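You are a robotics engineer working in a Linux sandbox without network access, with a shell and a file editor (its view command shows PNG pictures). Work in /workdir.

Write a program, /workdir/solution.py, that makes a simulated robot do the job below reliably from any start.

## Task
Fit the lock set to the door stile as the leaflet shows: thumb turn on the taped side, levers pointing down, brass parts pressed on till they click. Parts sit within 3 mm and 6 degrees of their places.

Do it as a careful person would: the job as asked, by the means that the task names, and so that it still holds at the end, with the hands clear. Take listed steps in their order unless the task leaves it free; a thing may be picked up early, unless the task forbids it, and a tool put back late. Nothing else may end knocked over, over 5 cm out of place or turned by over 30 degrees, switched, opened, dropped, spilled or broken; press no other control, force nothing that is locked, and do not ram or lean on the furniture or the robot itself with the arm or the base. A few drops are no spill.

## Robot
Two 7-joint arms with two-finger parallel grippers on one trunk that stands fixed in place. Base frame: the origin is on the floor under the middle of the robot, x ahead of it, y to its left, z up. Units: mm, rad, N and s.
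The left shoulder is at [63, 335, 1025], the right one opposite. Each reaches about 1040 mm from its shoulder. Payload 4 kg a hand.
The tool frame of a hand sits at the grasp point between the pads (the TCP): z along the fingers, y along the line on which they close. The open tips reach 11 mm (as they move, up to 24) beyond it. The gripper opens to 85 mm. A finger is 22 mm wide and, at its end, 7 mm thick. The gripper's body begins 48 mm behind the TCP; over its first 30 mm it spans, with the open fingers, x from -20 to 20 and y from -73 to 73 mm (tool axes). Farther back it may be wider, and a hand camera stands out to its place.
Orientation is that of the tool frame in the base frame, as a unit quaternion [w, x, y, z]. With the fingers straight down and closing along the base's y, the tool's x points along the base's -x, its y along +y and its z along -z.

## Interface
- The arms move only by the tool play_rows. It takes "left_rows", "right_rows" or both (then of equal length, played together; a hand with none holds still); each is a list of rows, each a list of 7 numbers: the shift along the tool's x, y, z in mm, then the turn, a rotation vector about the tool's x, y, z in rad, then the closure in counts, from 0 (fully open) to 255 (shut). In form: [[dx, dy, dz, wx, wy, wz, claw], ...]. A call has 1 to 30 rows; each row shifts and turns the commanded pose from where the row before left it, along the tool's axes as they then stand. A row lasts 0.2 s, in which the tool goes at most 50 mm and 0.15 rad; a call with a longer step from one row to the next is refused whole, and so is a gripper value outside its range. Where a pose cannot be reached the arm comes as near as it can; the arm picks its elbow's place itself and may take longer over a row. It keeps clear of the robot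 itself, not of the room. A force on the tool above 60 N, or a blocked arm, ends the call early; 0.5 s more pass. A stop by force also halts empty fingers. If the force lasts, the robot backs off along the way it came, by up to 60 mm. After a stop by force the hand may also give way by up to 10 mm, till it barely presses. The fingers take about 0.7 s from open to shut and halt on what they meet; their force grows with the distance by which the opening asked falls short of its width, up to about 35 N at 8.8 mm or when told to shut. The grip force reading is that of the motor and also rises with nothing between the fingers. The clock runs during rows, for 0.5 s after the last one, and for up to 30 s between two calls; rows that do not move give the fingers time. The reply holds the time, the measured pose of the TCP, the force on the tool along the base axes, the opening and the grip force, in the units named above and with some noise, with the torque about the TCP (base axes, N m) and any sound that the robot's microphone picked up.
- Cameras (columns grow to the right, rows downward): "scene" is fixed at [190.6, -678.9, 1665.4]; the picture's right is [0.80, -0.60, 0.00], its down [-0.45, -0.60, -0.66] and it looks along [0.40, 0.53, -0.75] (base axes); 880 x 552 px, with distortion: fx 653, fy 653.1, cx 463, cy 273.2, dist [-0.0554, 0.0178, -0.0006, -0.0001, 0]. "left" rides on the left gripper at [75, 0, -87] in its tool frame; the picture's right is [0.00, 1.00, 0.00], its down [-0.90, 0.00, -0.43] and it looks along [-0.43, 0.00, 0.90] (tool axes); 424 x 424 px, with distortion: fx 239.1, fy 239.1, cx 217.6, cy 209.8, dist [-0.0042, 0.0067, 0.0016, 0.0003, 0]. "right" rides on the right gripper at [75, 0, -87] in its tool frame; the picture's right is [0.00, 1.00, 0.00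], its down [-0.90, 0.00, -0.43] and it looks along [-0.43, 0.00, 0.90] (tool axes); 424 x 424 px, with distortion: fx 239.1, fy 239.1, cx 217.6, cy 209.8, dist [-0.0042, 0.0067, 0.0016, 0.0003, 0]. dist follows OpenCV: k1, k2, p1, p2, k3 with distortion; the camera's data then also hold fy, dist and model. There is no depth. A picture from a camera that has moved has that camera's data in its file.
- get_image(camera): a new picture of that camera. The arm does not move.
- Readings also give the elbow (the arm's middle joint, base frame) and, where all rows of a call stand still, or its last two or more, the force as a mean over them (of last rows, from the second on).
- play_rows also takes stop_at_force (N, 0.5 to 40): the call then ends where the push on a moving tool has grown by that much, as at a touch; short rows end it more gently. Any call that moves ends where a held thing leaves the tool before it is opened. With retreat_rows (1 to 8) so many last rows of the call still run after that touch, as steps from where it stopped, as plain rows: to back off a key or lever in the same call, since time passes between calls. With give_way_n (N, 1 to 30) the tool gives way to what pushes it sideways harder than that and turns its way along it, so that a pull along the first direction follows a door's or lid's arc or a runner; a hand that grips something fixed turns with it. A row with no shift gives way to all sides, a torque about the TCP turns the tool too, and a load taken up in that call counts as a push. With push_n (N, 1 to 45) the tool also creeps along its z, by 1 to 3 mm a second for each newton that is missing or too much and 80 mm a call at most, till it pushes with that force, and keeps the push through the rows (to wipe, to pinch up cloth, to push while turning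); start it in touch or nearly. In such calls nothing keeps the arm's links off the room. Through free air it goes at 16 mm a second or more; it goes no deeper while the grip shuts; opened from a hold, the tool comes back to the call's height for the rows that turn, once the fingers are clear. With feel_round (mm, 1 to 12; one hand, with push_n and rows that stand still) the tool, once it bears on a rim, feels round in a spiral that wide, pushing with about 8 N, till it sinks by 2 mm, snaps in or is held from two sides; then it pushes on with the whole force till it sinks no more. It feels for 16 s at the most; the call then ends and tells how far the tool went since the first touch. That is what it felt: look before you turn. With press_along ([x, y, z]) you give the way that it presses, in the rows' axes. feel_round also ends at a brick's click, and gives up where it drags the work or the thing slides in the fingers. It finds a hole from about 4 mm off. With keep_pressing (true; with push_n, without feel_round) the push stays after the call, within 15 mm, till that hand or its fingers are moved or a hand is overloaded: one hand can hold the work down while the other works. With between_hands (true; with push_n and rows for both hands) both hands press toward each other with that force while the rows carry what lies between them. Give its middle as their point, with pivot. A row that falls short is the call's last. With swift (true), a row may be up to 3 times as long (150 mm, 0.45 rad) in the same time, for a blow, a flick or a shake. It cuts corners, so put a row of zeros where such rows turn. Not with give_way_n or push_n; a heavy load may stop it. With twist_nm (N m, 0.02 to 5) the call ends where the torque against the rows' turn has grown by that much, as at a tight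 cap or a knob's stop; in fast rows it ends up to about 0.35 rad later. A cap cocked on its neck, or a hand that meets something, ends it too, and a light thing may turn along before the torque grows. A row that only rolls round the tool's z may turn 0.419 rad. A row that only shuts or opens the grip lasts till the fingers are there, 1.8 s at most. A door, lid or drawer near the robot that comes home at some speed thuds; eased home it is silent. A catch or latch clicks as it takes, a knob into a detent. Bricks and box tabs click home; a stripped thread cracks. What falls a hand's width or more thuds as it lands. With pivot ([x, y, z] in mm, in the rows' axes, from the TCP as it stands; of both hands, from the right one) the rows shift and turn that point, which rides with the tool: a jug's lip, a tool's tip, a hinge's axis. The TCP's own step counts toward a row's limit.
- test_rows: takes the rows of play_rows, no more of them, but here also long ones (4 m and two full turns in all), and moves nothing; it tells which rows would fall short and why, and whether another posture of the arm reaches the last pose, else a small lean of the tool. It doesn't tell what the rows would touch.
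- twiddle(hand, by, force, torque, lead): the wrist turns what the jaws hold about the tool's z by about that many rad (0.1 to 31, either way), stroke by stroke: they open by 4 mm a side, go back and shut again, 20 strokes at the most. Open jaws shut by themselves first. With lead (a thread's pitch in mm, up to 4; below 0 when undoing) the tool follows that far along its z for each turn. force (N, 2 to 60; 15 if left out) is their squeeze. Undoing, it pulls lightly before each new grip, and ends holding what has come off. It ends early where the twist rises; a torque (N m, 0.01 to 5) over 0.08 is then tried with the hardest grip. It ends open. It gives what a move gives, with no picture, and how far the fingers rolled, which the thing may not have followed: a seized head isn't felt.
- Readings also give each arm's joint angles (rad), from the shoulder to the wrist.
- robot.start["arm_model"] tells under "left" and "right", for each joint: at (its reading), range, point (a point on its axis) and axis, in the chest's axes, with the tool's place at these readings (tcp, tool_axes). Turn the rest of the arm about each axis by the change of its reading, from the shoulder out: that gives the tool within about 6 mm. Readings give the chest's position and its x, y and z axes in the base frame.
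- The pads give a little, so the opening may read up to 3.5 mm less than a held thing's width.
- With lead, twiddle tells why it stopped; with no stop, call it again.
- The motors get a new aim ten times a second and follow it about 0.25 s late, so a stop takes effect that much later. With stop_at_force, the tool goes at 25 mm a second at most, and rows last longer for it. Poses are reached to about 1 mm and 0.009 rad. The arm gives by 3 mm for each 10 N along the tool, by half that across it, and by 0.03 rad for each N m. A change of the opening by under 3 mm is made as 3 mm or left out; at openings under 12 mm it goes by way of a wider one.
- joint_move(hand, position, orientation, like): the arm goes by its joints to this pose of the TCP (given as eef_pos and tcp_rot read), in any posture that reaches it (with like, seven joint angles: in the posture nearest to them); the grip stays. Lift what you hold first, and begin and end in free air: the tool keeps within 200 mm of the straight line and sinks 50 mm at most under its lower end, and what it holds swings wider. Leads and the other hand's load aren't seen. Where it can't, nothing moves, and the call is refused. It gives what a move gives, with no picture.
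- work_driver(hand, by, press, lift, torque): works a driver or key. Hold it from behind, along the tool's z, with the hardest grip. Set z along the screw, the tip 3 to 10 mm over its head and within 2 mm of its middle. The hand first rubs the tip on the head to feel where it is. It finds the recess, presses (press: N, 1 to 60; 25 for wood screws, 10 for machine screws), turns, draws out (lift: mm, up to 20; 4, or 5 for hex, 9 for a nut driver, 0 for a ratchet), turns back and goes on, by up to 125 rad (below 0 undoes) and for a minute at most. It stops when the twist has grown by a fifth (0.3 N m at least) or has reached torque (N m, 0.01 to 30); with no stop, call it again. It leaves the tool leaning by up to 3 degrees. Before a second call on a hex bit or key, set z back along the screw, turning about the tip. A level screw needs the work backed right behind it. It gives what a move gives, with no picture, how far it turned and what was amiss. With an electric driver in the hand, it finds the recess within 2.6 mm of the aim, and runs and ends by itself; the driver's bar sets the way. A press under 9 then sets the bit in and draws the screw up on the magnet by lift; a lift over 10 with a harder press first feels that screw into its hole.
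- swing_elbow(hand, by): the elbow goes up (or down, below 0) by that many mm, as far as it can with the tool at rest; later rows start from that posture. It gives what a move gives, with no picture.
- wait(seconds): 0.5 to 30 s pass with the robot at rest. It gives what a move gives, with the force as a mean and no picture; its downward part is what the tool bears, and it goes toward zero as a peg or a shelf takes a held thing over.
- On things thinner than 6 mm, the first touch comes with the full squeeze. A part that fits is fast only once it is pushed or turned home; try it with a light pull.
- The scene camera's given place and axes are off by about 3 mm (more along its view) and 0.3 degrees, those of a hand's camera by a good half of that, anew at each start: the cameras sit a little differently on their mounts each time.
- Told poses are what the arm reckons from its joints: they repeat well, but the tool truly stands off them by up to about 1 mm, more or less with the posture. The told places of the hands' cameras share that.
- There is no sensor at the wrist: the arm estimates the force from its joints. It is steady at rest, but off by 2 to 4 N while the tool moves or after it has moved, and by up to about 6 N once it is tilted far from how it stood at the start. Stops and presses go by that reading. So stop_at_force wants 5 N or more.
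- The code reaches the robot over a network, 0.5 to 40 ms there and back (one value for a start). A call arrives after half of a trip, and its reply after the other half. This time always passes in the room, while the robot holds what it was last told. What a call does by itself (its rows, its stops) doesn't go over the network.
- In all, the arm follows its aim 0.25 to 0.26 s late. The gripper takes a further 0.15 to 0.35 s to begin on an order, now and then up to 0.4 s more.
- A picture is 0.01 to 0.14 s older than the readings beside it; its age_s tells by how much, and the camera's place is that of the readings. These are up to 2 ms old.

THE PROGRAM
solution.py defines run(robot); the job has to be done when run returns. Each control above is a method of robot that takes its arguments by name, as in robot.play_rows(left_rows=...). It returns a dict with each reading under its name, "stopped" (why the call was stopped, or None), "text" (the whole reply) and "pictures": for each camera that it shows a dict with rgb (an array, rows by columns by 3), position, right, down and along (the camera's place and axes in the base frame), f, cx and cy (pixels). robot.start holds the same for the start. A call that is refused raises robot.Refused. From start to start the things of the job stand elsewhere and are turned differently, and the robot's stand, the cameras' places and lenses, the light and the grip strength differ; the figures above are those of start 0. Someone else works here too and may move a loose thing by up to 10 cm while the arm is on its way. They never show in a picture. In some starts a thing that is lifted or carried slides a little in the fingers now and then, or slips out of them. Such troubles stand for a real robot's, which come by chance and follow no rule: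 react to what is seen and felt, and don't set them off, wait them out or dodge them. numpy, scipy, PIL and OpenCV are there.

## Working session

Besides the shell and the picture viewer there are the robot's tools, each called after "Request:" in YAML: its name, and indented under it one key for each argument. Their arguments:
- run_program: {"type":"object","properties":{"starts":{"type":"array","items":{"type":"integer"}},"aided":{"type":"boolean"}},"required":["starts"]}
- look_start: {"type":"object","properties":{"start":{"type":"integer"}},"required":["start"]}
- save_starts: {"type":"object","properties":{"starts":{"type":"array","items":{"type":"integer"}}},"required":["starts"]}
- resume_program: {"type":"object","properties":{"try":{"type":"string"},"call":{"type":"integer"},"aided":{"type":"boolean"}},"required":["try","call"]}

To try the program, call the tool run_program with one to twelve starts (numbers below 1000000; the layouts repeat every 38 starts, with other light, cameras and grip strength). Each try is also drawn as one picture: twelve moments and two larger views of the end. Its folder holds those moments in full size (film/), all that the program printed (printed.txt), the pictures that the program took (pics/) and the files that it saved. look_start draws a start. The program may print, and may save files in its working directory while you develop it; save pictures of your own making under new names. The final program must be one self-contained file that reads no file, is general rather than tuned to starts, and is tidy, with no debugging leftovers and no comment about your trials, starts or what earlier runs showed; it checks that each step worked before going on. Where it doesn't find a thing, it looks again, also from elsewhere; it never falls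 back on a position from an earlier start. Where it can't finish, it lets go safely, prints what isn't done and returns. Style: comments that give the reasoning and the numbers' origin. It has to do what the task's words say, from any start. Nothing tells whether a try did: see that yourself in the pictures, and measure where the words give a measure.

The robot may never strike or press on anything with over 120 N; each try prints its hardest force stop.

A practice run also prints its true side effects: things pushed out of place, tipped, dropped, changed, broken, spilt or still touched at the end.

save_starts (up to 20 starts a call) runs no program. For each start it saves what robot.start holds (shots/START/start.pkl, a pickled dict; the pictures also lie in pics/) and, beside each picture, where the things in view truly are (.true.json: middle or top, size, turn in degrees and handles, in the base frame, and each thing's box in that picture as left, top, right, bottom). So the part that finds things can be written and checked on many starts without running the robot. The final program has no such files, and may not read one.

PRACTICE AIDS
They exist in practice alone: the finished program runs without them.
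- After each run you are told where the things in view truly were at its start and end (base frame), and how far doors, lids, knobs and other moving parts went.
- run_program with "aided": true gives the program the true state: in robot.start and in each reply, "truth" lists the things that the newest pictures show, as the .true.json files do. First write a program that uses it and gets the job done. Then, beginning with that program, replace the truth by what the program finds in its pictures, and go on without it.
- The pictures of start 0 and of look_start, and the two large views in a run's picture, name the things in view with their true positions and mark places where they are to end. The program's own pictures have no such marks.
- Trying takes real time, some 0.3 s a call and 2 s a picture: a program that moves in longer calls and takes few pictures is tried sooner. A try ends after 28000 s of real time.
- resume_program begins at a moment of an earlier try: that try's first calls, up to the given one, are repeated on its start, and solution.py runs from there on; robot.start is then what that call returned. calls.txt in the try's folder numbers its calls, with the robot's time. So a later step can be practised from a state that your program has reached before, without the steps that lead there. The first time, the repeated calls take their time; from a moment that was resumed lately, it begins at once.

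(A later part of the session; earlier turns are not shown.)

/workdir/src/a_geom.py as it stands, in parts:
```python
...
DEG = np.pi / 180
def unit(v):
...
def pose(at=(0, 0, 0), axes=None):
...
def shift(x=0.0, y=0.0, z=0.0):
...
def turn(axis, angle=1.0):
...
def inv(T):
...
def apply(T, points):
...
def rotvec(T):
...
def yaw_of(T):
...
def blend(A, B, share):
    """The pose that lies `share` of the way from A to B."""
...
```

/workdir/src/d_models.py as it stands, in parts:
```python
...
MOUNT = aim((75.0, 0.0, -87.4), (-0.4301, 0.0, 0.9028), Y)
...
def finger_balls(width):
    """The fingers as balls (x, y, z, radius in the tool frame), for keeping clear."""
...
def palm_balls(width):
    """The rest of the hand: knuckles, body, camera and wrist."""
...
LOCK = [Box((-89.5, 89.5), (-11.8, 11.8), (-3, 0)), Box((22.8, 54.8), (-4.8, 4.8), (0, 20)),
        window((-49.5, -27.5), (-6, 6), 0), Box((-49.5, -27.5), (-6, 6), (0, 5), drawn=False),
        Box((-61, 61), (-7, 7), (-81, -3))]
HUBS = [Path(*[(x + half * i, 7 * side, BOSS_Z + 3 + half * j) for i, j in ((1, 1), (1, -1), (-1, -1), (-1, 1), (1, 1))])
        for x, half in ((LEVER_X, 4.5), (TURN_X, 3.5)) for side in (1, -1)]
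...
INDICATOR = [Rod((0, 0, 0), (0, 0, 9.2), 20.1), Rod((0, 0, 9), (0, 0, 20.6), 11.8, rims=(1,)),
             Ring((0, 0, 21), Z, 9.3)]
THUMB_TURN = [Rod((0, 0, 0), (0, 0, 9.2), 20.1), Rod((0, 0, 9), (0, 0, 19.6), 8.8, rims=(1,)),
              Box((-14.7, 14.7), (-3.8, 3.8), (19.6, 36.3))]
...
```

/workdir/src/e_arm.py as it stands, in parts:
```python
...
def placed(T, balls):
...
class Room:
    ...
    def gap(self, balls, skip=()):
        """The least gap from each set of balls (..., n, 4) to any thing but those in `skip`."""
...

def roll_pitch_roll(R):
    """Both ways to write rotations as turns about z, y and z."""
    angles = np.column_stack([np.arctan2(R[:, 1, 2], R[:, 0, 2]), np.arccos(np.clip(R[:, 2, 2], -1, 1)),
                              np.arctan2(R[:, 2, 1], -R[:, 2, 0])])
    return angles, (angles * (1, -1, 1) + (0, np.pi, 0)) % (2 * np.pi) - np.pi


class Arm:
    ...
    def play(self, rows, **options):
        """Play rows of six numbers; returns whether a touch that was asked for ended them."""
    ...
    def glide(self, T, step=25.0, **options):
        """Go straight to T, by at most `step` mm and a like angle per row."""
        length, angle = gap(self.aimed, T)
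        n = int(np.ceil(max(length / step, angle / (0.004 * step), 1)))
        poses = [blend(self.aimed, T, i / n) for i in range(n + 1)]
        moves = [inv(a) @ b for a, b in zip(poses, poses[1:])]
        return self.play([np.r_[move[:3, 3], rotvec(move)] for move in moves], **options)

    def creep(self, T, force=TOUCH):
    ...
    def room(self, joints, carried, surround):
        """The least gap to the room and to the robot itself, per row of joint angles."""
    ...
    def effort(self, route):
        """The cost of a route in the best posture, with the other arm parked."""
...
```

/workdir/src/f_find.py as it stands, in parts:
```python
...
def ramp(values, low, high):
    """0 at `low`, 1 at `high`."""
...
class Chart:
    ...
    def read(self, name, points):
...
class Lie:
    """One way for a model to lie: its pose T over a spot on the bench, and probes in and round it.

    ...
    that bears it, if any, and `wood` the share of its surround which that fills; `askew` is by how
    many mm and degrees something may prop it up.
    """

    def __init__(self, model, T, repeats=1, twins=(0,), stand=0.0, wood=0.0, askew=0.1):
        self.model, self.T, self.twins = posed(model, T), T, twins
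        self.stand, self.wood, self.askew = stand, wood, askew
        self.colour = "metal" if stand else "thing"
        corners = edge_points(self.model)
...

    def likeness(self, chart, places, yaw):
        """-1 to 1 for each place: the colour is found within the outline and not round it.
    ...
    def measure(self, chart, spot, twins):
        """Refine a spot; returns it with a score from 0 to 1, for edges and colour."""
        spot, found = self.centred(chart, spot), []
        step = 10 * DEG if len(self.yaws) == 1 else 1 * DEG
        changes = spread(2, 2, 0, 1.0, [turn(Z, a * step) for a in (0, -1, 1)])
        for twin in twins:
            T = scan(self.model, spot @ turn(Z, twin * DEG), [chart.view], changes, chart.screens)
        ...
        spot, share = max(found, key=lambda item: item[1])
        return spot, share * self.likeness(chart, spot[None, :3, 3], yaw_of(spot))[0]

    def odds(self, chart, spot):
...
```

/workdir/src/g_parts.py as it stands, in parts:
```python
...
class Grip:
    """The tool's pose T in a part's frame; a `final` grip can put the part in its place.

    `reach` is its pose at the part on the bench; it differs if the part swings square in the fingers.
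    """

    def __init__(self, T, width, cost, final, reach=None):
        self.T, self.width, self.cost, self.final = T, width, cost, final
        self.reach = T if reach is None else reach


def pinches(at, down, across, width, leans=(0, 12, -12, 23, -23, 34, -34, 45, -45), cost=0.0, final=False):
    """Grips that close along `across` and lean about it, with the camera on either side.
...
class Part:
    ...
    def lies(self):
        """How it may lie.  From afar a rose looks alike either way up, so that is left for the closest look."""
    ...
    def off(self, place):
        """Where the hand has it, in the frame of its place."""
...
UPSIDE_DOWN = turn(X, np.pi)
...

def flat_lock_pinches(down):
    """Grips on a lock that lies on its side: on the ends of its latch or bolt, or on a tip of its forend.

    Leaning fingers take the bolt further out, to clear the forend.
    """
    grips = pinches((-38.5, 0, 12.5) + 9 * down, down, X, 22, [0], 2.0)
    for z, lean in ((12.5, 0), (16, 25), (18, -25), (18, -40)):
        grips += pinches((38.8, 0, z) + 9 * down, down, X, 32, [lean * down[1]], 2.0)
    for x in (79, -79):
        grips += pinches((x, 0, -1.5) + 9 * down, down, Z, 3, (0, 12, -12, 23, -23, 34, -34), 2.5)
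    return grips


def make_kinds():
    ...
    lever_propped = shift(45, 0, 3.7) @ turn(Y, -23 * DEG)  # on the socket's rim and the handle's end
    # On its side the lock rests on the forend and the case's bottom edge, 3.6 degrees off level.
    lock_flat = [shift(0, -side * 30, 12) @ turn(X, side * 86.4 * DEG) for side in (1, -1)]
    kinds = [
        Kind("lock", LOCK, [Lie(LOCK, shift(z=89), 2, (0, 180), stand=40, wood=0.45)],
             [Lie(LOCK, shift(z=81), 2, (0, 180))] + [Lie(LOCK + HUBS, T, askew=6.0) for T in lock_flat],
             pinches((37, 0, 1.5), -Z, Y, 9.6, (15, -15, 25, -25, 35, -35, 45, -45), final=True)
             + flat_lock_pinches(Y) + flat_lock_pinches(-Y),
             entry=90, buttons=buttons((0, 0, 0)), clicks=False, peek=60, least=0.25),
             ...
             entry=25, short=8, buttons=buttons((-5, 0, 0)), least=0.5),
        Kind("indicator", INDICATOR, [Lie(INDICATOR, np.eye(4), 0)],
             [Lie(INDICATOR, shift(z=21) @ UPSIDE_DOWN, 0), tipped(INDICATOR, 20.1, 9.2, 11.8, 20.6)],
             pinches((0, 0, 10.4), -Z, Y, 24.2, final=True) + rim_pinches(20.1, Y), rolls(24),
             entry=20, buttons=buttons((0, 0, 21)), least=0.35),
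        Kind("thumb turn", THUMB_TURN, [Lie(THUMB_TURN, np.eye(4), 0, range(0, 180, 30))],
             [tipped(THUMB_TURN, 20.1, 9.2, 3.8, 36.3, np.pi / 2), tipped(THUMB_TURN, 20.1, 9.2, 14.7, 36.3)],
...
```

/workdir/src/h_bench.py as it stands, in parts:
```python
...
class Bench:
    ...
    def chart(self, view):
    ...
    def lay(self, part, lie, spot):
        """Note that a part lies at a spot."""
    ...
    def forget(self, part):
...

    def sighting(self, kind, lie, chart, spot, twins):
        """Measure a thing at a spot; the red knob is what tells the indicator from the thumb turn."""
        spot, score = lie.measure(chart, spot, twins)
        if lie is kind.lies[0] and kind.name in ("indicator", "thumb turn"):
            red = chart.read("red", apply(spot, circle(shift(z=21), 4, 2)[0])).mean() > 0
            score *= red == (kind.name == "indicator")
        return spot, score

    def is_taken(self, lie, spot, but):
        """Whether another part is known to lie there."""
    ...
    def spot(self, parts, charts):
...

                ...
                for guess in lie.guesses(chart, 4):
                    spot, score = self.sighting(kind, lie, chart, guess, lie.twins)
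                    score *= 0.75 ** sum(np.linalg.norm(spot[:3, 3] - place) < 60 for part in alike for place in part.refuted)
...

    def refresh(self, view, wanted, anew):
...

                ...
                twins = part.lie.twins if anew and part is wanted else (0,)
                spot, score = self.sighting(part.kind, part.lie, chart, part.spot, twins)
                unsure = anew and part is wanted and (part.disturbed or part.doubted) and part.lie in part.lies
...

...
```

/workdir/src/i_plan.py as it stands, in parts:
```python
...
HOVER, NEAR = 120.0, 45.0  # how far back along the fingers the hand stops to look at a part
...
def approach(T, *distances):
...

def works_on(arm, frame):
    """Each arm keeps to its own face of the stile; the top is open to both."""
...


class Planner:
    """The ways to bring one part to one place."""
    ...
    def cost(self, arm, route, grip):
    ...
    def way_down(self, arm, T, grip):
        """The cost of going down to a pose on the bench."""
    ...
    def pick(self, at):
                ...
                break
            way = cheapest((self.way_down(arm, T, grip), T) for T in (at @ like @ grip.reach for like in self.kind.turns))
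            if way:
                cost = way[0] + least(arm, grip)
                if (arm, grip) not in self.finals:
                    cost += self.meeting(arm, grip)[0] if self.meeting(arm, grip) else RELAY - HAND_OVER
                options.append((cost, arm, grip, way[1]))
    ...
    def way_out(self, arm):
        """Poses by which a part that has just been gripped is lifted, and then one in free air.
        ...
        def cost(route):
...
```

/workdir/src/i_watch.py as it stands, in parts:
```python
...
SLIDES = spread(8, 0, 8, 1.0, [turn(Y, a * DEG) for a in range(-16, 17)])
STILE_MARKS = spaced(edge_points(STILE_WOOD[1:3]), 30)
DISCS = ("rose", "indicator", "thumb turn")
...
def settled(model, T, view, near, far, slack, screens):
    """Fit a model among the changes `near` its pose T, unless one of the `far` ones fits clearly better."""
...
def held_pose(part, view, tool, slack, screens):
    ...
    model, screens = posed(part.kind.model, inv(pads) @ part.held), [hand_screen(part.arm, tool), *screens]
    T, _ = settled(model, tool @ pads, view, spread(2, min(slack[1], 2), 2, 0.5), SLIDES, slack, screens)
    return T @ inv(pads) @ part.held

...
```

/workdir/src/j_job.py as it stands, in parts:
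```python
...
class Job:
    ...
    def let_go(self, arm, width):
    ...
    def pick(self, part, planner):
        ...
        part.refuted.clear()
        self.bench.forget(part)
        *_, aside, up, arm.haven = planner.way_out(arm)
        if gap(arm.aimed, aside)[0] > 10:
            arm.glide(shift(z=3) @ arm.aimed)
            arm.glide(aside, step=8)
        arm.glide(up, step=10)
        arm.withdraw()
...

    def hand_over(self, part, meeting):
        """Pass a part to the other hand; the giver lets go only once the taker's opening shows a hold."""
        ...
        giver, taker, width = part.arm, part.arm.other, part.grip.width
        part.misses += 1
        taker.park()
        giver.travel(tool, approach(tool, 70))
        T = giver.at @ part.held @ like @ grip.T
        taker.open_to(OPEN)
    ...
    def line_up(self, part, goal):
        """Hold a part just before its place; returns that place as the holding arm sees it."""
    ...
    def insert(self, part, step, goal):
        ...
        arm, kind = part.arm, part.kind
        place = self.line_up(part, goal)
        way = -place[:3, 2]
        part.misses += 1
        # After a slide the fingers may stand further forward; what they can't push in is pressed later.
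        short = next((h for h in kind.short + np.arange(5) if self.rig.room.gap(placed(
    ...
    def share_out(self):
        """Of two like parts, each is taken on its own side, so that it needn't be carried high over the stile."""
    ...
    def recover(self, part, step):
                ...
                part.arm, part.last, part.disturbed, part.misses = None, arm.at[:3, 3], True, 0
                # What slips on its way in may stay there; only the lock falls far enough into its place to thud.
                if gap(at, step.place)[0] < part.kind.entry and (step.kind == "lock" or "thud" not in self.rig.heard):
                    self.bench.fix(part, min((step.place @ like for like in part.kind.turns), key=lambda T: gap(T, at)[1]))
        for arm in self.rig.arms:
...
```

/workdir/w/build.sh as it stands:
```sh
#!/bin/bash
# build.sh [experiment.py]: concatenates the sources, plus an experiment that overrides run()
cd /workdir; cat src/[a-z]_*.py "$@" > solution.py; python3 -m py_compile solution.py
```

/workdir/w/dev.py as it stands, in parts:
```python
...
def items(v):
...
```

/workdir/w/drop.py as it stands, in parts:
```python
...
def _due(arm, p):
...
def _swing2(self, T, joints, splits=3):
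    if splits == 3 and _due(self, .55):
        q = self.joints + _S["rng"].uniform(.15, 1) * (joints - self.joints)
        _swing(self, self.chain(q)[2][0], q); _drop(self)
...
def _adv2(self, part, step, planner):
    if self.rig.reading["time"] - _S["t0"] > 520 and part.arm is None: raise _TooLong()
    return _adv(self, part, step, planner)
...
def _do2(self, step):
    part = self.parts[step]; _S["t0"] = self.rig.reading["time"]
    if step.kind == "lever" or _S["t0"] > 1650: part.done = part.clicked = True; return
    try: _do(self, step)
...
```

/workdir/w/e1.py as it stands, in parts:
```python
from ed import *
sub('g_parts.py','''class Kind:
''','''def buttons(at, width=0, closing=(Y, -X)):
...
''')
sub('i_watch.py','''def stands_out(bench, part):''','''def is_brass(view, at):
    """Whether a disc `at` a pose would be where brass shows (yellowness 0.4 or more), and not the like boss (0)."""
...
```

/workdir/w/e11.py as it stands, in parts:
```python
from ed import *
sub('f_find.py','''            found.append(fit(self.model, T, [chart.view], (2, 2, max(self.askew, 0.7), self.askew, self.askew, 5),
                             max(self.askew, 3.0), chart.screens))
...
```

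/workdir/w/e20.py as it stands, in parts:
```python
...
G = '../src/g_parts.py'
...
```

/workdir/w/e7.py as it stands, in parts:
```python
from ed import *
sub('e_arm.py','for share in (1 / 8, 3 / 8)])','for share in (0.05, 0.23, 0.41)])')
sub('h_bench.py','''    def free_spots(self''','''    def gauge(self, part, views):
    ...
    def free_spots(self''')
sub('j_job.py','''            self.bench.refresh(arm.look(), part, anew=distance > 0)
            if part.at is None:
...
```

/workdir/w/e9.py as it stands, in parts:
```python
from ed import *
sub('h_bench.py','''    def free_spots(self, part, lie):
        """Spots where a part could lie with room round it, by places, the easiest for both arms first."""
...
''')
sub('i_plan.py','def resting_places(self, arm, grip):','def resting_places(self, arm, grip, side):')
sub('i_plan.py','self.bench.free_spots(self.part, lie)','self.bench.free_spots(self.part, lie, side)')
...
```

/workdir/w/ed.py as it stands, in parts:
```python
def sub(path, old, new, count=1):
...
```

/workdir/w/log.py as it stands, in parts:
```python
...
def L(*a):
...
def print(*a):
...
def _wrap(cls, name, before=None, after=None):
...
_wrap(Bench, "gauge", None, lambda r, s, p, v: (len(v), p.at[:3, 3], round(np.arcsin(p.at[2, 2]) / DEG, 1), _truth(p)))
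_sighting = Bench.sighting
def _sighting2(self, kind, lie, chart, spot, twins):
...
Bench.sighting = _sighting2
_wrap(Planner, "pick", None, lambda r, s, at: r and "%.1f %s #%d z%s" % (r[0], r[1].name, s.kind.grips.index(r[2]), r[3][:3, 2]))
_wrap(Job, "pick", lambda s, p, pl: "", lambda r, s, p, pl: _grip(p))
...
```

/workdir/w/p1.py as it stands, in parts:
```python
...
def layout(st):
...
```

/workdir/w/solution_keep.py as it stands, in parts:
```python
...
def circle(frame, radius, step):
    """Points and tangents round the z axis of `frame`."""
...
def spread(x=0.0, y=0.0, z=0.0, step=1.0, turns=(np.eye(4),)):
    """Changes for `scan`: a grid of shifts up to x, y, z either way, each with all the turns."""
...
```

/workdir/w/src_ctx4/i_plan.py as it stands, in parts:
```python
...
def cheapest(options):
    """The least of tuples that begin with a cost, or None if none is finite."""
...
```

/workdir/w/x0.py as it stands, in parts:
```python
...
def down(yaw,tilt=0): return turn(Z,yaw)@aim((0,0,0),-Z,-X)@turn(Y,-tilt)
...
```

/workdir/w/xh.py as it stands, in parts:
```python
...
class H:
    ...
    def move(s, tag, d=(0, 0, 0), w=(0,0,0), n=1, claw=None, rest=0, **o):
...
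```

```bash
cd /workdir; cp -r src src_bak14; cd w; cat > e14.py <<'E'
from ed import sub
sub('g_parts.py','''    """Grips on a lock that lies on its side: on the ends of its latch or bolt, or on a tip of its forend.

    Leaning fingers take the bolt further out, to clear the forend.
    """
    grips = pinches((-38.5, 0, 12.5) + 9 * down, down, X, 22, [0], 2.0)
    for z, lean in ((12.5, 0), (16, 25), (18, -25), (18, -40)):
        grips += pinches((38.8, 0, z) + 9 * down, down, X, 32, [lean * down[1]], 2.0)
    for x in (79, -79):
        grips += pinches((x, 0, -1.5) + 9 * down, down, Z, 3, (0, 12, -12, 23, -23, 34, -34), 2.5)
    return grips
''','''    """Grips on the ends of the bolt of a lock that lies on its side.

    The lock is too heavy to be kept level: as it is lifted it swings upright about the pads.  They
    take only the bolt's outer 12 mm, so that their corners clear the forend meanwhile.
    """
    def leaning(grip, lean):
        return shift(38.8, 0, 14) @ turn(X, lean * DEG) @ grip.T

    return [Grip(leaning(grip, lean - 90 * down[1]), 32, grip.cost + 0.012 * abs(lean), True, leaning(grip, lean))
            for grip in pinches(5 * (down + Z), down, X, 32, [0], 2.0) for lean in (0, 12, -12, 23, -23)]
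''')
sub('g_parts.py','Lie(LOCK + HUBS, T, askew=6.0)','Lie(LOCK + HUBS, T, askew=1.5)')
sub('g_parts.py','[Lie(INDICATOR, np.eye(4), 0)]','[Lie(INDICATOR, np.eye(4), 0, red=True)]')
sub('g_parts.py','Lie(INDICATOR, shift(z=21) @ UPSIDE_DOWN, 0)','Lie(INDICATOR, shift(z=21) @ UPSIDE_DOWN, 0, red=False)')
sub('g_parts.py','Lie(THUMB_TURN, np.eye(4), 0, range(0, 180, 30))','Lie(THUMB_TURN, np.eye(4), 0, range(0, 180, 30), red=False)')
sub('f_find.py','''many mm and degrees something may prop it up.
''','''many mm and degrees something may prop it up; `red` is whether its top has to be red, or mustn't be.
''')
sub('f_find.py','stand=0.0, wood=0.0, askew=0.1):','stand=0.0, wood=0.0, askew=0.1, red=None):')
sub('f_find.py','self.stand, self.wood, self.askew = stand, wood, askew','self.stand, self.wood, self.askew, self.red = stand, wood, askew, red')
sub('f_find.py','''        """Refine a spot; returns it with a score from 0 to 1, for edges and colour."""
''','''        """Refine a spot; returns it with a score from 0 to 1, for edges and colour.

        The red knob, 21 mm up, is what tells the indicator from the thumb turn and from its own back.
        """
''')
sub('f_find.py','''        return spot, share * self.likeness(chart, spot[None, :3, 3], yaw_of(spot))[0]
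''','''        red = bool(chart.read("red", apply(spot, circle(shift(z=21), 4, 2)[0])).mean() > 0)
        return spot, share * self.likeness(chart, spot[None, :3, 3], yaw_of(spot))[0] * (self.red in (None, red))
''')
sub('h_bench.py','''    def sighting(self, kind, lie, chart, spot, twins):
        """Measure a thing at a spot; the red knob is what tells the indicator from the thumb turn."""
        spot, score = lie.measure(chart, spot, twins)
        if lie is kind.lies[0] and kind.name in ("indicator", "thumb turn"):
            red = chart.read("red", apply(spot, circle(shift(z=21), 4, 2)[0])).mean() > 0
            score *= red == (kind.name == "indicator")
        return spot, score

''','')
sub('h_bench.py','self.sighting(kind, lie, chart, guess, lie.twins)','lie.measure(chart, guess, lie.twins)')
sub('h_bench.py','self.sighting(part.kind, part.lie, chart, part.spot, twins)','part.lie.measure(chart, part.spot, twins)')
sub('i_plan.py','''def works_on(arm, frame):''','''def grazing(T):
    """What it costs if the camera, on the way down to T, looks over 58 degrees off upright: colours then mislead."""
    return 6.0 * (unit(T[:3, :3] @ (HOVER * Z - MOUNT[:3, 3]))[2] > -np.cos(58 * DEG))


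def works_on(arm, frame):''')
sub('i_plan.py','''            way = cheapest((self.way_down(arm, T, grip), T) for T in (at @ like @ grip.reach for like in self.kind.turns))
''','''            poses = [at @ like @ grip.reach for like in self.kind.turns]
            way = cheapest((self.way_down(arm, T, grip) + grazing(T), T) for T in poses)
''')
sub('i_watch.py','''STILE_MARKS =''','''# A part that has swung under its own weight may hang up to 40 degrees off.
SWINGS = spread(6, 0, 6, 1.5, [turn(Y, a * DEG) for a in range(-40, 41)])
STILE_MARKS =''')
sub('i_watch.py','''    T, _ = settled(model, tool @ pads, view, spread(2, min(slack[1], 2), 2, 0.5), SLIDES, slack, screens)
''','''    far = SLIDES if part.grip.reach is part.grip.T else SWINGS
    T, _ = settled(model, tool @ pads, view, spread(2, min(slack[1], 2), 2, 0.5), far, slack, screens)
''')
sub('j_job.py','''        place = self.line_up(part, goal)
        way = -place[:3, 2]
        part.misses += 1
''','''        part.misses += 1
        place = self.line_up(part, goal)
        way = -place[:3, 2]
''')
sub('j_job.py','''                # What slips on its way in may stay there; only the lock falls far enough into its place to thud.
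                if gap(at, step.place)[0] < part.kind.entry and (step.kind == "lock" or "thud" not in self.rig.heard):
''','''                # What slips on its way in may stay there, unless it thuds on the bench; from above it may drop in.
                reach = part.kind.entry + (step.place[2, 2] > 0.5) * 5
                if gap(at, step.place)[0] < reach and (step.kind == "lock" or "thud" not in self.rig.heard):
''')
E
python e14.py; python - <<'E'
import re
s=open('/workdir/w/log.py').read()
a=s.index('_sighting = Bench.sighting'); b=s.index('_wrap(Planner, "pick"')
s=s[:a]+'''_measure = Lie.measure
def _measure2(self, chart, spot, twins):
    r = _measure(self, chart, spot, twins)
    kind = next((q.kind for q in _S["job"].bench.parts if self in q.kind.lies + q.kind.falls or self is q.lie), None)
    if kind and (r[1] > 0.2 or _S["depth"] > 2): L("sight", kind.name, (kind.lies + kind.falls + [self]).index(self), r[0][:2, 3], "%.2f" % r[1])
    return r
Lie.measure = _measure2
'''+s[b:]
open('/workdir/w/log.py','w').write(s)
E
grep -n "sighting" *.py ../src/*.py | grep -v "^e1[0-9]\|^e[0-9]" | cut -c1-140 | head; OMP_NUM_THREADS=1 timeout 200 python cov.py lock 48 & OMP_NUM_THREADS=1 timeout 200 python cov.py indicator 36; wait
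```

```text
fs579.py:18:            spot,score=b.sighting(lev.kind,lie,ch,g,lie.twins)
ga.py:12:print(b.sighting(p.kind,p.lie,b.chart(lg[16]),p.spot,(0,)))
solution_059.py:1343:    least: the lowest score at which a sighting counts
solution_059.py:1609:    def sighting(self, kind, lie, chart, spot, twins):
solution_059.py:1624:        """Give places to those of the parts that the charts show, the surest sightings first."""
solution_059.py:1625:        sightings = []
solution_059.py:1630:                    spot, score = self.sighting(kind, lie, chart, guess, lie.twins)
solution_059.py:1633:                        sightings.append((score * lie.odds(chart, spot) * doubt, spot, kind, lie))
solution_059.py:1635:        for _, spot, kind, lie in sorted(sightings, key=lambda sighting: -sighting[0]):
solution_059.py:1651:                spot, score = self.sighting(part.kind, part.lie, chart, part.spot, twins)
lock {'direct': 25, 'none': 8, 'relay': 15} 25s [(620, 88, 111, -42, 2), (670, 75, 139, -84, 2), (670, -88, 217, -14, 2), (620, 58, 136, -95, 2), (620, -17, -222, 23, 2), (620, -83, 215, 65, 2), (570, 7, -220, -98, 2), (570, 77, 145, 76, 2)]
indicator {'direct': 9, 'hand': 24, 'none': 1, 'relay': 2} 118s [(620, 169, 22, -48, 1)]
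```

```bash
cd /workdir/w; cat > q2.py <<'E'
from dev import *
import p1
for st in (0,3,7,12):
    job=p1.layout(st); b=job.bench; b.taped=-1; job.share_out()
    step,part=next(iter(job.parts.items())); pl=Planner(b,part,step.place); G=part.kind.grips
    print(st,b.stile[:2,3].round(),[(a.name[0],G.index(g),round(c,1)) for (a,g),c in pl.finals.items()])
for i,g in enumerate(G):
    if i>=16:
        route=[b.stile@step.place@shift(z=z)@g.T for z in (145,90,0)]
        print(i,g.T[:3,3].round(1),g.T[:3,2].round(2),g.T[:3,0].round(2),b.room.gap(placed(route[-1],finger_balls(32)),skip=[part]).round(1),b.room.gap(placed(route[-1],palm_balls(44))).round(1),[round(a.effort(route),1) for a in b.rig.arms])
E
OMP_NUM_THREADS=1 python q2.py
```

```text
0 [ 670. -100.] [('l', 10, np.float64(1.1)), ('l', 11, np.float64(0.5)), ('l', 14, np.float64(1.8)), ('l', 15, np.float64(1.1)), ('r', 10, np.float64(1.1)), ('r', 11, np.float64(0.5)), ('r', 14, np.float64(1.8)), ('r', 15, np.float64(1.1))]
3 [ 520. -300.] [('r', 10, np.float64(1.1)), ('r', 11, np.float64(0.6)), ('r', 14, np.float64(2.7)), ('r', 15, np.float64(2.1)), ('r', 16, np.float64(2.3)), ('r', 17, np.float64(2.4)), ('r', 18, np.float64(2.5)), ('r', 19, np.float64(2.5)), ('r', 20, np.float64(2.7)), ('r', 21, np.float64(2.3)), ('r', 22, np.float64(2.5)), ('r', 23, np.float64(2.4)), ('r', 24, np.float64(2.7)), ('r', 25, np.float64(2.5)), ('r', 26, np.float64(2.3)), ('r', 27, np.float64(2.4)), ('r', 28, np.float64(2.5)), ('r', 29, np.float64(2.5)), ('r', 30, np.float64(2.7)), ('r', 31, np.float64(2.3)), ('r', 32, np.float64(2.5)), ('r', 33, np.float64(2.4)), ('r', 34, np.float64(2.7)), ('r', 35, np.float64(2.5))]
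7 [620.   0.] [('l', 10, np.float64(1.1)), ('l', 11, np.float64(0.5)), ('l', 14, np.float64(1.8)), ('l', 15, np.float64(1.1)), ('l', 20, np.float64(2.7)), ('l', 25, np.float64(2.5)), ('l', 30, np.float64(2.8)), ('l', 35, np.float64(2.5)), ('r', 10, np.float64(1.1)), ('r', 11, np.float64(0.5)), ('r', 14, np.float64(1.8)), ('r', 15, np.float64(1.1)), ('r', 19, np.float64(2.5)), ('r', 24, np.float64(2.8)), ('r', 29, np.float64(2.5)), ('r', 34, np.float64(2.7))]
12 [620.   0.] [('l', 10, np.float64(1.1)), ('l', 11, np.float64(0.5)), ('l', 14, np.float64(1.8)), ('l', 15, np.float64(1.1)), ('l', 20, np.float64(2.7)), ('l', 25, np.float64(2.5)), ('l', 30, np.float64(2.8)), ('l', 35, np.float64(2.5)), ('r', 10, np.float64(1.1)), ('r', 11, np.float64(0.5)), ('r', 14, np.float64(1.8)), ('r', 15, np.float64(1.1)), ('r', 19, np.float64(2.5)), ('r', 24, np.float64(2.8)), ('r', 29, np.float64(2.5)), ('r', 34, np.float64(2.7))]
16 [38.8  5.  32.5] [ 0.  0. -1.] [0. 1. 0.] 6.0 45.5 [np.float64(inf), np.float64(inf)]
17 [38.8  1.1 33.1] [ 0.    0.21 -0.98] [0.   0.98 0.21] 8.6 43.7 [np.float64(inf), np.float64(inf)]
18 [38.8  8.7 31. ] [ 0.   -0.21 -0.98] [ 0.    0.98 -0.21] 3.5 41.7 [np.float64(inf), np.float64(inf)]
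19 [38.8 -2.6 32.9] [ 0.    0.39 -0.92] [0.   0.92 0.39] 10.2 40.5 [np.float64(inf), np.float64(1.4)]
20 [38.8 11.8 29. ] [ 0.   -0.39 -0.92] [ 0.    0.92 -0.39] 1.5 37.3 [np.float64(0.7), np.float64(inf)]
21 [38.8  5.  32.5] [ 0.  0. -1.] [ 0. -1. -0.] 6.0 45.5 [np.float64(inf), np.float64(inf)]
22 [38.8  1.1 33.1] [ 0.    0.21 -0.98] [ 0.   -0.98 -0.21] 8.6 43.7 [np.float64(inf), np.float64(inf)]
23 [38.8  8.7 31. ] [ 0.   -0.21 -0.98] [ 0.   -0.98  0.21] 3.5 41.7 [np.float64(inf), np.float64(inf)]
24 [38.8 -2.6 32.9] [ 0.    0.39 -0.92] [ 0.   -0.92 -0.39] 10.2 40.5 [np.float64(inf), np.float64(1.4)]
25 [38.8 11.8 29. ] [ 0.   -0.39 -0.92] [ 0.   -0.92  0.39] 1.5 37.3 [np.float64(0.7), np.float64(inf)]
26 [38.8 -5.  32.5] [ 0. -0. -1.] [ 0.  1. -0.] 6.0 45.5 [np.float64(inf), np.float64(inf)]
27 [38.8 -8.7 31. ] [ 0.    0.21 -0.98] [0.   0.98 0.21] 3.5 41.7 [np.float64(inf), np.float64(inf)]
28 [38.8 -1.1 33.1] [ 0.   -0.21 -0.98] [ 0.    0.98 -0.21] 8.6 43.7 [np.float64(inf), np.float64(inf)]
29 [ 38.8 -11.8  29. ] [ 0.    0.39 -0.92] [0.   0.92 0.39] 1.5 37.3 [np.float64(inf), np.float64(0.7)]
30 [38.8  2.6 32.9] [ 0.   -0.39 -0.92] [ 0.    0.92 -0.39] 10.2 40.5 [np.float64(1.4), np.float64(inf)]
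31 [38.8 -5.  32.5] [ 0. -0. -1.] [ 0. -1.  0.] 6.0 45.5 [np.float64(inf), np.float64(inf)]
32 [38.8 -8.7 31. ] [ 0.    0.21 -0.98] [ 0.   -0.98 -0.21] 3.5 41.7 [np.float64(inf), np.float64(inf)]
33 [38.8 -1.1 33.1] [ 0.   -0.21 -0.98] [ 0.   -0.98  0.21] 8.6 43.7 [np.float64(inf), np.float64(inf)]
34 [ 38.8 -11.8  29. ] [ 0.    0.39 -0.92] [ 0.   -0.92 -0.39] 1.5 37.3 [np.float64(inf), np.float64(0.7)]
35 [38.8  2.6 32.9] [ 0.   -0.39 -0.92] [ 0.   -0.92  0.39] 10.2 40.5 [np.float64(1.4), np.float64(inf)]
```

```bash
cd /workdir/w; cat > e15.py <<'E'
from ed import sub
sub('g_parts.py','''def flat_lock_pinches(down):
    """Grips on the ends of the bolt of a lock that lies on its side.

    The lock is too heavy to be kept level: as it is lifted it swings upright about the pads.  They
    take only the bolt's outer 12 mm, so that their corners clear the forend meanwhile.
    """
    def leaning(grip, lean):
        return shift(38.8, 0, 14) @ turn(X, lean * DEG) @ grip.T

    return [Grip(leaning(grip, lean - 90 * down[1]), 32, grip.cost + 0.012 * abs(lean), True, leaning(grip, lean))
            for grip in pinches(5 * (down + Z), down, X, 32, [0], 2.0) for lean in (0, 12, -12, 23, -23)]
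''','''# On its side the lock rests on the forend and the case's bottom edge, 3.6 degrees off level.  It is
# too heavy to be lifted so: it swings about the pads.  They therefore serve as a pivot to stand it up.
LOCK_TILT = 86.4
LOCK_PIVOT = np.array([38.8, 0, 14])


def pivot_pinches(down):
    """Grips on the ends of a fallen lock's bolt, on its outer 12 mm only, so that the fingers' corners clear the forend."""
    return [Grip(pose(LOCK_PIVOT) @ turn(X, lean * DEG) @ grip.T, 32, grip.cost + 0.012 * abs(lean), False, pivots=True)
            for grip in pinches(5 * (down + Z), down, X, 32, [0]) for lean in (0, 12, -12, 23, -23)]


def raised(at, angle):
    """A fallen lock that lies `at` a pose, turned up about its case's bottom edge."""
    side = -np.sign(at[2, 1])
    edge = shift(0, 7 * side, -81)
    return at @ edge @ turn(X, side * angle * DEG) @ inv(edge)


def righting(at, T):
    """The hand's way from T that stands a fallen lock up.

    Its own weight turns it till it is 15 degrees off upright; for the rest the bench has to hold
    its edge, so the way ends 3 mm low, and 2 degrees further to allow for skidding.
    """
    return [pose(apply(raised(at, angle), LOCK_PIVOT) - apply(at, LOCK_PIVOT) - 3 * ramp(angle, 62, 78) * Z) @ T
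            for angle in np.linspace(0, LOCK_TILT + 2, 19)]
''')
sub('g_parts.py','''    # On its side the lock rests on the forend and the case's bottom edge, 3.6 degrees off level.
    lock_flat = [shift(0, -side * 30, 12) @ turn(X, side * 86.4 * DEG) for side in (1, -1)]''','''    lock_flat = [shift(0, -side * 30, 12) @ turn(X, side * LOCK_TILT * DEG) for side in (1, -1)]''')
sub('g_parts.py','flat_lock_pinches(Y) + flat_lock_pinches(-Y)','pivot_pinches(Y) + pivot_pinches(-Y)')
sub('g_parts.py','''swings square in the fingers.
    """

    def __init__(self, T, width, cost, final, reach=None):
        self.T, self.width, self.cost, self.final = T, width, cost, final
''','''swings square in the fingers.
    A grip that `pivots` only stands the part up.
    """

    def __init__(self, T, width, cost, final, reach=None, pivots=False):
        self.T, self.width, self.cost, self.final, self.pivots = T, width, cost, final, pivots
''')
sub('i_watch.py','''# A part that has swung under its own weight may hang up to 40 degrees off.
SWINGS = spread(6, 0, 6, 1.5, [turn(Y, a * DEG) for a in range(-40, 41)])
''','')
sub('i_watch.py','''    far = SLIDES if part.grip.reach is part.grip.T else SWINGS
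    T, _ = settled(model, tool @ pads, view, spread(2, min(slack[1], 2), 2, 0.5), far, slack, screens)
''','''    T, _ = settled(model, tool @ pads, view, spread(2, min(slack[1], 2), 2, 0.5), SLIDES, slack, screens)
''')
sub('i_plan.py','''                if (arm, grip) not in self.finals:
                    cost +=''','''                if grip.pivots:
                    route = righting(at, way[1])[::6]
                    cost += self.cost(arm, route + approach(route[-1], NEAR), grip)
                elif (arm, grip) not in self.finals:
                    cost +=''')
sub('j_job.py','''        self.bench.forget(part)
        *_, aside, up, arm.haven = planner.way_out(arm)
''','''        self.bench.forget(part)
        if grip.pivots:
            self.stand_up(part)
            return
        *_, aside, up, arm.haven = planner.way_out(arm)
''')
sub('j_job.py','''    def hand_over(self, part, meeting):''','''    def stand_up(self, lock):
        """Raise a fallen lock onto the bottom of its case, to take it again from above."""
        arm, at = lock.arm, lock.arm.at @ lock.held
        route, upright = righting(at, arm.aimed), lock.kind.falls[0]
        arm.haven = route[-1] @ shift(z=-NEAR)
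        arm.play(rows_through(route))
        lock.arm = None
        self.bench.lay(lock, upright, raised(at, LOCK_TILT) @ inv(upright.T))
        self.let_go(arm, lock.grip.width)

    def hand_over(self, part, meeting):''')
sub('e_arm.py','''        poses = [blend(self.aimed, T, i / n) for i in range(n + 1)]
        moves = [inv(a) @ b for a, b in zip(poses, poses[1:])]
        return self.play([np.r_[move[:3, 3], rotvec(move)] for move in moves], **options)
''','''        return self.play(rows_through([blend(self.aimed, T, i / n) for i in range(n + 1)]), **options)
''')
sub('e_arm.py','''def roll_pitch_roll(R):''','''def rows_through(poses):
    """The rows that take the tool from the first of the poses through the others."""
    moves = [inv(a) @ b for a, b in itertools.pairwise(poses)]
    return [np.r_[move[:3, 3], rotvec(move)] for move in moves]


def roll_pitch_roll(R):''')
E
python e15.py; sed -i 's/k=.none. if p is None/k="none" if p is None/' cov.py; OMP_NUM_THREADS=1 timeout 200 python cov.py lock 96
```

```text
lock {'hand': 71, 'none': 25} 49s [(570, 7, 102, 59, 3), (570, 37, -161, 158, 2), (570, 116, 96, -157, 3), (620, -124, -111, 10, 2), (620, 88, 111, -42, 2), (620, -28, 122, 62, 2), (620, 67, 129, -25, 2), (520, -11, 104, -146, 2), (570, -33, 118, -108, 3), (570, -19, 135, 124, 2), (570, 88, -119, 169, 3), (620, 75, 139, -84, 2), (620, 151, 127, 15, 2), (570, 164, 162, -42, 2), (670, 191, 217, -11, 2), (620, -135, 114, 26, 3), (570, -77, 111, -27, 3), (570, 1, -128, 90, 2), (570, 15, -120, 75, 2), (570, 10, -113, 39, 2), (620, -91, 106, -36, 2), (620, 80, -106, 134, 3), (620, -36, -191, -52, 3), (620, -27, 116, -25, 3)]
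```

```bash
cd /workdir; python - <<'E'
s=open('w/drop.py').read()
import re
s=re.sub(r'_ODDS = .*','_ODDS = {"lock": 1}',s)
s=s.replace('_due(self, .55)','_due(self, 1)').replace('uniform(.15, 1)','uniform(.3, 1)').replace('> 520 and','> 260 and')
s=s.replace('if step.kind == "lever" or _S["t0"] > 1650:','if step.kind != "lock":')
open('w/drop2.py','w').write(s+'\n_wrap(Job, "stand_up", lambda *a: "", lambda r, s, p: (p.at[:3, 3], p.spot[:3, 3]))\n')
E
w/build.sh w/log.py w/drop2.py; python -c "import ast;ast.parse(open('solution.py').read())"
```

```text
(no output)
```

Request:
run_program:
  starts: [605,606,607,608,609,610,611,612]
  aided: true

```text
start 605: the program ran to its end; ended at 289 s after 126 calls; force stops 0; side effects: none; picture: runs/063_start605/film.png
truly, at the start (base frame, mm): mortise lock middle [482.0, 303.0, 799.0], turned -117.0 degrees; long spindle middle [669.0, -465.0, 764.0], turned -110.0 degrees; short spindle middle [612.0, -444.0, 763.0], turned -110.0 degrees; lock faceplate middle [725.0, -485.0, 761.0], turned -20.0 degrees; lever rose middle [820.0, -7.0, 745.0], turned 68.0 degrees; lever rose middle [508.0, -417.0, 745.0], turned -7.0 degrees; red indicator middle [583.0, 3.0, 750.0], turned 88.0 degrees; thumb turn middle [597.0, -177.0, 758.0], turned -153.0 degrees; door lever middle [589.0, 139.0, 749.0], turned 154.0 degrees; door lever middle [573.0, -298.0, 749.0], turned -170.0 degrees; lock holder middle [482.0, 303.0, 760.0], turned -117.0 degrees
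truly, at the end (base frame, mm): mortise lock middle [703.0, -58.0, 794.0], turned -84.0 degrees; long spindle middle [669.0, -465.0, 764.0], turned -110.0 degrees; short spindle middle [612.0, -444.0, 763.0], turned -110.0 degrees; lock faceplate middle [725.0, -485.0, 761.0], turned -20.0 degrees; lever rose middle [820.0, -7.0, 745.0], turned 68.0 degrees; lever rose middle [508.0, -417.0, 745.0], turned -7.0 degrees; red indicator middle [583.0, 3.0, 750.0], turned 89.0 degrees; thumb turn middle [597.0, -177.0, 758.0], turned -153.0 degrees; door lever middle [589.0, 139.0, 749.0], turned 154.0 degrees; door lever middle [573.0, -298.0, 749.0], turned -170.0 degrees; lock holder middle [482.0, 303.0, 760.0], turned -117.0 degrees
[31] lock: it was dropped on purpose
[41] lock: it isn't where it was seen
[47] lock: it isn't where it was seen
[84] lock: no hand can get at it
[104] lock: no hand can get at it
[109] lock: no hand can get at it
[114] lock: no hand can get at it
[119] lock: no hand can get at it
[124] lock: no hand can get at it
[125] FAILED lock 
[125] Stopped: cannot go on
[126] Not done: lock, long spindle, short spindle, faceplate, indicator, thumb turn, right rose, left rose, right lever, left lever
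time 289.4 calls 126 cpu 101

start 606: the program ran to its end; ended at 172 s after 82 calls; force stops 0; side effects: none; picture: runs/063_start606/film.png
truly, at the start (base frame, mm): mortise lock middle [592.0, 442.0, 799.0], turned -79.0 degrees; long spindle middle [665.0, -258.0, 764.0], turned -58.0 degrees; short spindle middle [614.0, -290.0, 763.0], turned -58.0 degrees; lock faceplate middle [716.0, -227.0, 761.0], turned 32.0 degrees; lever rose middle [433.0, 103.0, 745.0], turned -156.0 degrees; lever rose middle [598.0, 179.0, 745.0], turned -42.0 degrees; red indicator middle [818.0, 299.0, 750.0], turned -62.0 degrees; thumb turn middle [437.0, -28.0, 758.0], turned 167.0 degrees; door lever middle [467.0, 304.0, 749.0], turned -165.0 degrees; door lever middle [546.0, -57.0, 749.0], turned -149.0 degrees
truly, at the end (base frame, mm): mortise lock middle [620.0, 100.0, 887.0], turned -90.0 degrees; long spindle middle [665.0, -258.0, 764.0], turned -58.0 degrees; short spindle middle [614.0, -290.0, 763.0], turned -58.0 degrees; lock faceplate middle [716.0, -227.0, 761.0], turned 32.0 degrees; lever rose middle [433.0, 103.0, 745.0], turned -156.0 degrees; lever rose middle [598.0, 179.0, 745.0], turned -42.0 degrees; red indicator middle [818.0, 299.0, 750.0], turned -62.0 degrees; thumb turn middle [437.0, -28.0, 758.0], turned 167.0 degrees; door lever middle [467.0, 304.0, 749.0], turned -165.0 degrees; door lever middle [546.0, -57.0, 749.0], turned -149.0 degrees; lock holder middle [592.0, 442.0, 760.0], turned -79.0 degrees
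[26] lock: it was dropped on purpose
[82] The lock set is fitted.
time 172.5 calls 82 cpu 38

start 607: the program ran to its end; ended at 163 s after 93 calls; force stops 0; side effects: none; picture: runs/063_start607/film.png
truly, at the start (base frame, mm): mortise lock middle [715.0, 243.0, 799.0], turned -74.0 degrees; long spindle middle [632.0, -486.0, 764.0], turned -125.0 degrees; short spindle middle [583.0, -452.0, 763.0], turned -125.0 degrees; lock faceplate middle [682.0, -520.0, 761.0], turned -35.0 degrees; lever rose middle [566.0, -197.0, 745.0], turned -154.0 degrees; lever rose middle [470.0, -337.0, 745.0], turned 51.0 degrees; red indicator middle [538.0, 256.0, 750.0], turned 88.0 degrees; thumb turn middle [424.0, -522.0, 758.0], turned -32.0 degrees; door lever middle [500.0, 126.0, 749.0], turned 165.0 degrees; door lever middle [641.0, -305.0, 749.0], turned 145.0 degrees
truly, at the end (base frame, mm): mortise lock middle [621.0, -100.0, 887.0], turned -90.0 degrees; long spindle middle [632.0, -486.0, 764.0], turned -125.0 degrees; short spindle middle [583.0, -452.0, 763.0], turned -125.0 degrees; lock faceplate middle [682.0, -520.0, 761.0], turned -35.0 degrees; lever rose middle [566.0, -197.0, 745.0], turned -154.0 degrees; lever rose middle [470.0, -337.0, 745.0], turned 51.0 degrees; red indicator middle [538.0, 256.0, 750.0], turned 88.0 degrees; thumb turn middle [424.0, -522.0, 758.0], turned -32.0 degrees; door lever middle [500.0, 126.0, 749.0], turned 165.0 degrees; door lever middle [641.0, -305.0, 749.0], turned 145.0 degrees
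[34] lock: it was dropped on purpose
[93] The lock set is fitted.
time 163.4 calls 93 cpu 38

start 608: the program ran to its end; ended at 330 s after 106 calls; force stops 0; side effects: none; picture: runs/063_start608/film.png
truly, at the start (base frame, mm): mortise lock middle [538.0, 296.0, 799.0], turned -54.0 degrees; long spindle middle [635.0, -457.0, 764.0], turned -99.0 degrees; short spindle middle [576.0, -448.0, 763.0], turned -99.0 degrees; lock faceplate middle [694.0, -467.0, 761.0], turned -9.0 degrees; lever rose middle [681.0, -224.0, 745.0], turned -168.0 degrees; lever rose middle [693.0, -304.0, 745.0], turned -77.0 degrees; red indicator middle [774.0, 208.0, 750.0], turned -22.0 degrees; thumb turn middle [490.0, -188.0, 758.0], turned 99.0 degrees; door lever middle [712.0, 39.0, 749.0], turned 145.0 degrees; door lever middle [542.0, -317.0, 749.0], turned 162.0 degrees
truly, at the end (base frame, mm): mortise lock middle [718.0, 9.0, 764.0], turned -152.0 degrees; long spindle middle [635.0, -457.0, 764.0], turned -99.0 degrees; short spindle middle [576.0, -448.0, 763.0], turned -99.0 degrees; lock faceplate middle [694.0, -467.0, 761.0], turned -9.0 degrees; lever rose middle [681.0, -224.0, 745.0], turned -168.0 degrees; lever rose middle [693.0, -304.0, 745.0], turned -77.0 degrees; red indicator middle [774.0, 208.0, 750.0], turned -22.0 degrees; thumb turn middle [490.0, -188.0, 758.0], turned 99.0 degrees; door lever middle [733.0, 61.0, 749.0], turned 115.0 degrees; door lever middle [542.0, -317.0, 749.0], turned 162.0 degrees; lock holder middle [538.0, 297.0, 760.0], turned -54.0 degrees
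[26] lock: it was dropped on purpose
[33] lock: no hand can get at it
[38] lock: no hand can get at it
[46] lock: no hand can get at it
[77] lock: it isn't where it was seen
[87] lock: it isn't where it was seen
[105] FAILED lock 
[105] Stopped: cannot go on
[106] Not done: lock, long spindle, short spindle, faceplate, indicator, thumb turn, right rose, left rose, right lever, left lever
time 329.6 calls 106 cpu 147

start 609: the program ran to its end; ended at 384 s after 191 calls; force stops 0; side effects: none; picture: runs/063_start609/film.png
truly, at the start (base frame, mm): mortise lock middle [760.0, 331.0, 799.0], turned -72.0 degrees; long spindle middle [690.0, -265.0, 764.0], turned -94.0 degrees; short spindle middle [630.0, -261.0, 763.0], turned -94.0 degrees; lock faceplate middle [749.0, -269.0, 761.0], turned -4.0 degrees; lever rose middle [641.0, -59.0, 745.0], turned 177.0 degrees; lever rose middle [769.0, 165.0, 745.0], turned -150.0 degrees; red indicator middle [495.0, 409.0, 750.0], turned -170.0 degrees; thumb turn middle [545.0, -201.0, 758.0], turned 6.0 degrees; door lever middle [651.0, 198.0, 749.0], turned -143.0 degrees; door lever middle [534.0, -115.0, 749.0], turned -173.0 degrees
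truly, at the end (base frame, mm): mortise lock middle [670.0, 50.0, 887.0], turned -90.0 degrees; long spindle middle [690.0, -265.0, 764.0], turned -94.0 degrees; short spindle middle [630.0, -261.0, 763.0], turned -94.0 degrees; lock faceplate middle [749.0, -269.0, 761.0], turned -4.0 degrees; lever rose middle [641.0, -59.0, 745.0], turned 177.0 degrees; lever rose middle [769.0, 165.0, 745.0], turned -150.0 degrees; red indicator middle [495.0, 409.0, 750.0], turned -170.0 degrees; thumb turn middle [545.0, -201.0, 758.0], turned 6.0 degrees; door lever middle [651.0, 198.0, 749.0], turned -143.0 degrees; door lever middle [534.0, -115.0, 749.0], turned -173.0 degrees
[34] lock: it was dropped on purpose
[51] lock: the fingers met something
[75] lock: the right arm falls short of [723. 162. 849.]
[100] lock: the left arm falls short of [708. 163. 849.]
[125] lock: the right arm falls short of [728. 168. 849.]
[189] FAILED lock 
[189] Stopped: cannot go on
[191] Not done: lock, long spindle, short spindle, faceplate, indicator, thumb turn, right rose, left rose, right lever, left lever
time 384.0 calls 191 cpu 70

start 610: the program ran to its end; ended at 289 s after 148 calls; force stops 0; side effects: none; picture: runs/063_start610/film.png
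truly, at the start (base frame, mm): mortise lock middle [733.0, 217.0, 799.0], turned -101.0 degrees; long spindle middle [504.0, -424.0, 764.0], turned -112.0 degrees; short spindle middle [448.0, -401.0, 763.0], turned -112.0 degrees; lock faceplate middle [559.0, -446.0, 761.0], turned -22.0 degrees; lever rose middle [586.0, 210.0, 745.0], turned 59.0 degrees; lever rose middle [640.0, -174.0, 745.0], turned -175.0 degrees; red indicator middle [474.0, 366.0, 750.0], turned -160.0 degrees; thumb turn middle [420.0, -286.0, 758.0], turned -97.0 degrees; door lever middle [586.0, 44.0, 749.0], turned 150.0 degrees; door lever middle [526.0, -187.0, 749.0], turned -147.0 degrees
truly, at the end (base frame, mm): mortise lock middle [620.0, -50.0, 887.0], turned -90.0 degrees; long spindle middle [504.0, -424.0, 764.0], turned -112.0 degrees; short spindle middle [448.0, -401.0, 763.0], turned -112.0 degrees; lock faceplate middle [559.0, -446.0, 761.0], turned -22.0 degrees; lever rose middle [586.0, 210.0, 745.0], turned 59.0 degrees; lever rose middle [640.0, -174.0, 745.0], turned -175.0 degrees; red indicator middle [474.0, 366.0, 750.0], turned -160.0 degrees; thumb turn middle [420.0, -286.0, 758.0], turned -97.0 degrees; door lever middle [586.0, 44.0, 749.0], turned 150.0 degrees; door lever middle [526.0, -187.0, 749.0], turned -147.0 degrees; parts rest middle [508.0, -425.0, 750.0], turned -112.0 degrees
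[27] lock: it was dropped on purpose
[148] The lock set is fitted.
time 288.5 calls 148 cpu 69

start 611: the program ran to its end; ended at 325 s after 103 calls; force stops 0; side effects: none; picture: runs/063_start611/film.png
truly, at the start (base frame, mm): mortise lock middle [607.0, 121.0, 799.0], turned -53.0 degrees; long spindle middle [554.0, -702.0, 764.0], turned -53.0 degrees; short spindle middle [506.0, -738.0, 763.0], turned -53.0 degrees; lock faceplate middle [601.0, -665.0, 761.0], turned 37.0 degrees; lever rose middle [570.0, -443.0, 745.0], turned -134.0 degrees; lever rose middle [367.0, -375.0, 745.0], turned -72.0 degrees; red indicator middle [531.0, -228.0, 750.0], turned -169.0 degrees; thumb turn middle [348.0, -645.0, 758.0], turned -118.0 degrees; door lever middle [513.0, -137.0, 749.0], turned 170.0 degrees; door lever middle [374.0, -511.0, 749.0], turned 149.0 degrees; parts rest middle [558.0, -699.0, 750.0], turned -53.0 degrees
truly, at the end (base frame, mm): mortise lock middle [609.0, 59.0, 766.0], turned -61.0 degrees; long spindle middle [554.0, -702.0, 764.0], turned -53.0 degrees; short spindle middle [506.0, -738.0, 763.0], turned -53.0 degrees; lock faceplate middle [601.0, -665.0, 761.0], turned 37.0 degrees; lever rose middle [570.0, -443.0, 745.0], turned -134.0 degrees; lever rose middle [367.0, -375.0, 745.0], turned -72.0 degrees; red indicator middle [531.0, -228.0, 750.0], turned -169.0 degrees; thumb turn middle [348.0, -645.0, 758.0], turned -118.0 degrees; door lever middle [513.0, -137.0, 749.0], turned 170.0 degrees; door lever middle [374.0, -511.0, 749.0], turned 149.0 degrees
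[26] lock: it was dropped on purpose
[48] lock: no hand can get at it
[78] lock: it isn't where it was seen
[88] lock: it isn't where it was seen
[102] FAILED lock 
[102] Stopped: cannot go on
[103] Not done: lock, long spindle, short spindle, faceplate, indicator, thumb turn, right rose, left rose, right lever, left lever
time 324.9 calls 103 cpu 145

start 612: the program ran to its end; ended at 338 s after 138 calls; force stops 0; side effects: none; picture: runs/063_start612/film.png
truly, at the start (base frame, mm): mortise lock middle [504.0, 247.0, 799.0], turned -79.0 degrees; long spindle middle [559.0, -449.0, 764.0], turned -57.0 degrees; short spindle middle [509.0, -482.0, 763.0], turned -57.0 degrees; lock faceplate middle [610.0, -416.0, 761.0], turned 33.0 degrees; lever rose middle [615.0, 421.0, 745.0], turned -151.0 degrees; lever rose middle [618.0, -146.0, 745.0], turned 68.0 degrees; red indicator middle [637.0, 44.0, 750.0], turned 107.0 degrees; thumb turn middle [412.0, -336.0, 758.0], turned -20.0 degrees; door lever middle [494.0, 118.0, 749.0], turned -155.0 degrees; door lever middle [484.0, -160.0, 749.0], turned 171.0 degrees; lock holder middle [504.0, 247.0, 760.0], turned -79.0 degrees
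truly, at the end (base frame, mm): mortise lock middle [620.0, -49.0, 887.0], turned -90.0 degrees; long spindle middle [559.0, -449.0, 764.0], turned -57.0 degrees; short spindle middle [509.0, -482.0, 763.0], turned -57.0 degrees; lock faceplate middle [610.0, -416.0, 761.0], turned 33.0 degrees; lever rose middle [615.0, 421.0, 745.0], turned -151.0 degrees; lever rose middle [618.0, -146.0, 745.0], turned 68.0 degrees; red indicator middle [637.0, 44.0, 750.0], turned 107.0 degrees; thumb turn middle [412.0, -336.0, 758.0], turned -20.0 degrees; door lever middle [494.0, 118.0, 749.0], turned -155.0 degrees; door lever middle [484.0, -160.0, 749.0], turned 171.0 degrees; lock holder middle [504.0, 247.0, 760.0], turned -79.0 degrees; parts rest middle [564.0, -446.0, 750.0], turned -57.0 degrees
[22] lock: the fingers shut to 12 mm, not to 10
[54] lock: it was dropped on purpose
[86] lock: it slipped out of the fingers
[136] FAILED lock 
[136] Stopped: cannot go on
[138] Not done: lock, long spindle, short spindle, faceplate, indicator, thumb turn, right rose, left rose, right lever, left lever
time 337.9 calls 138 cpu 65
```

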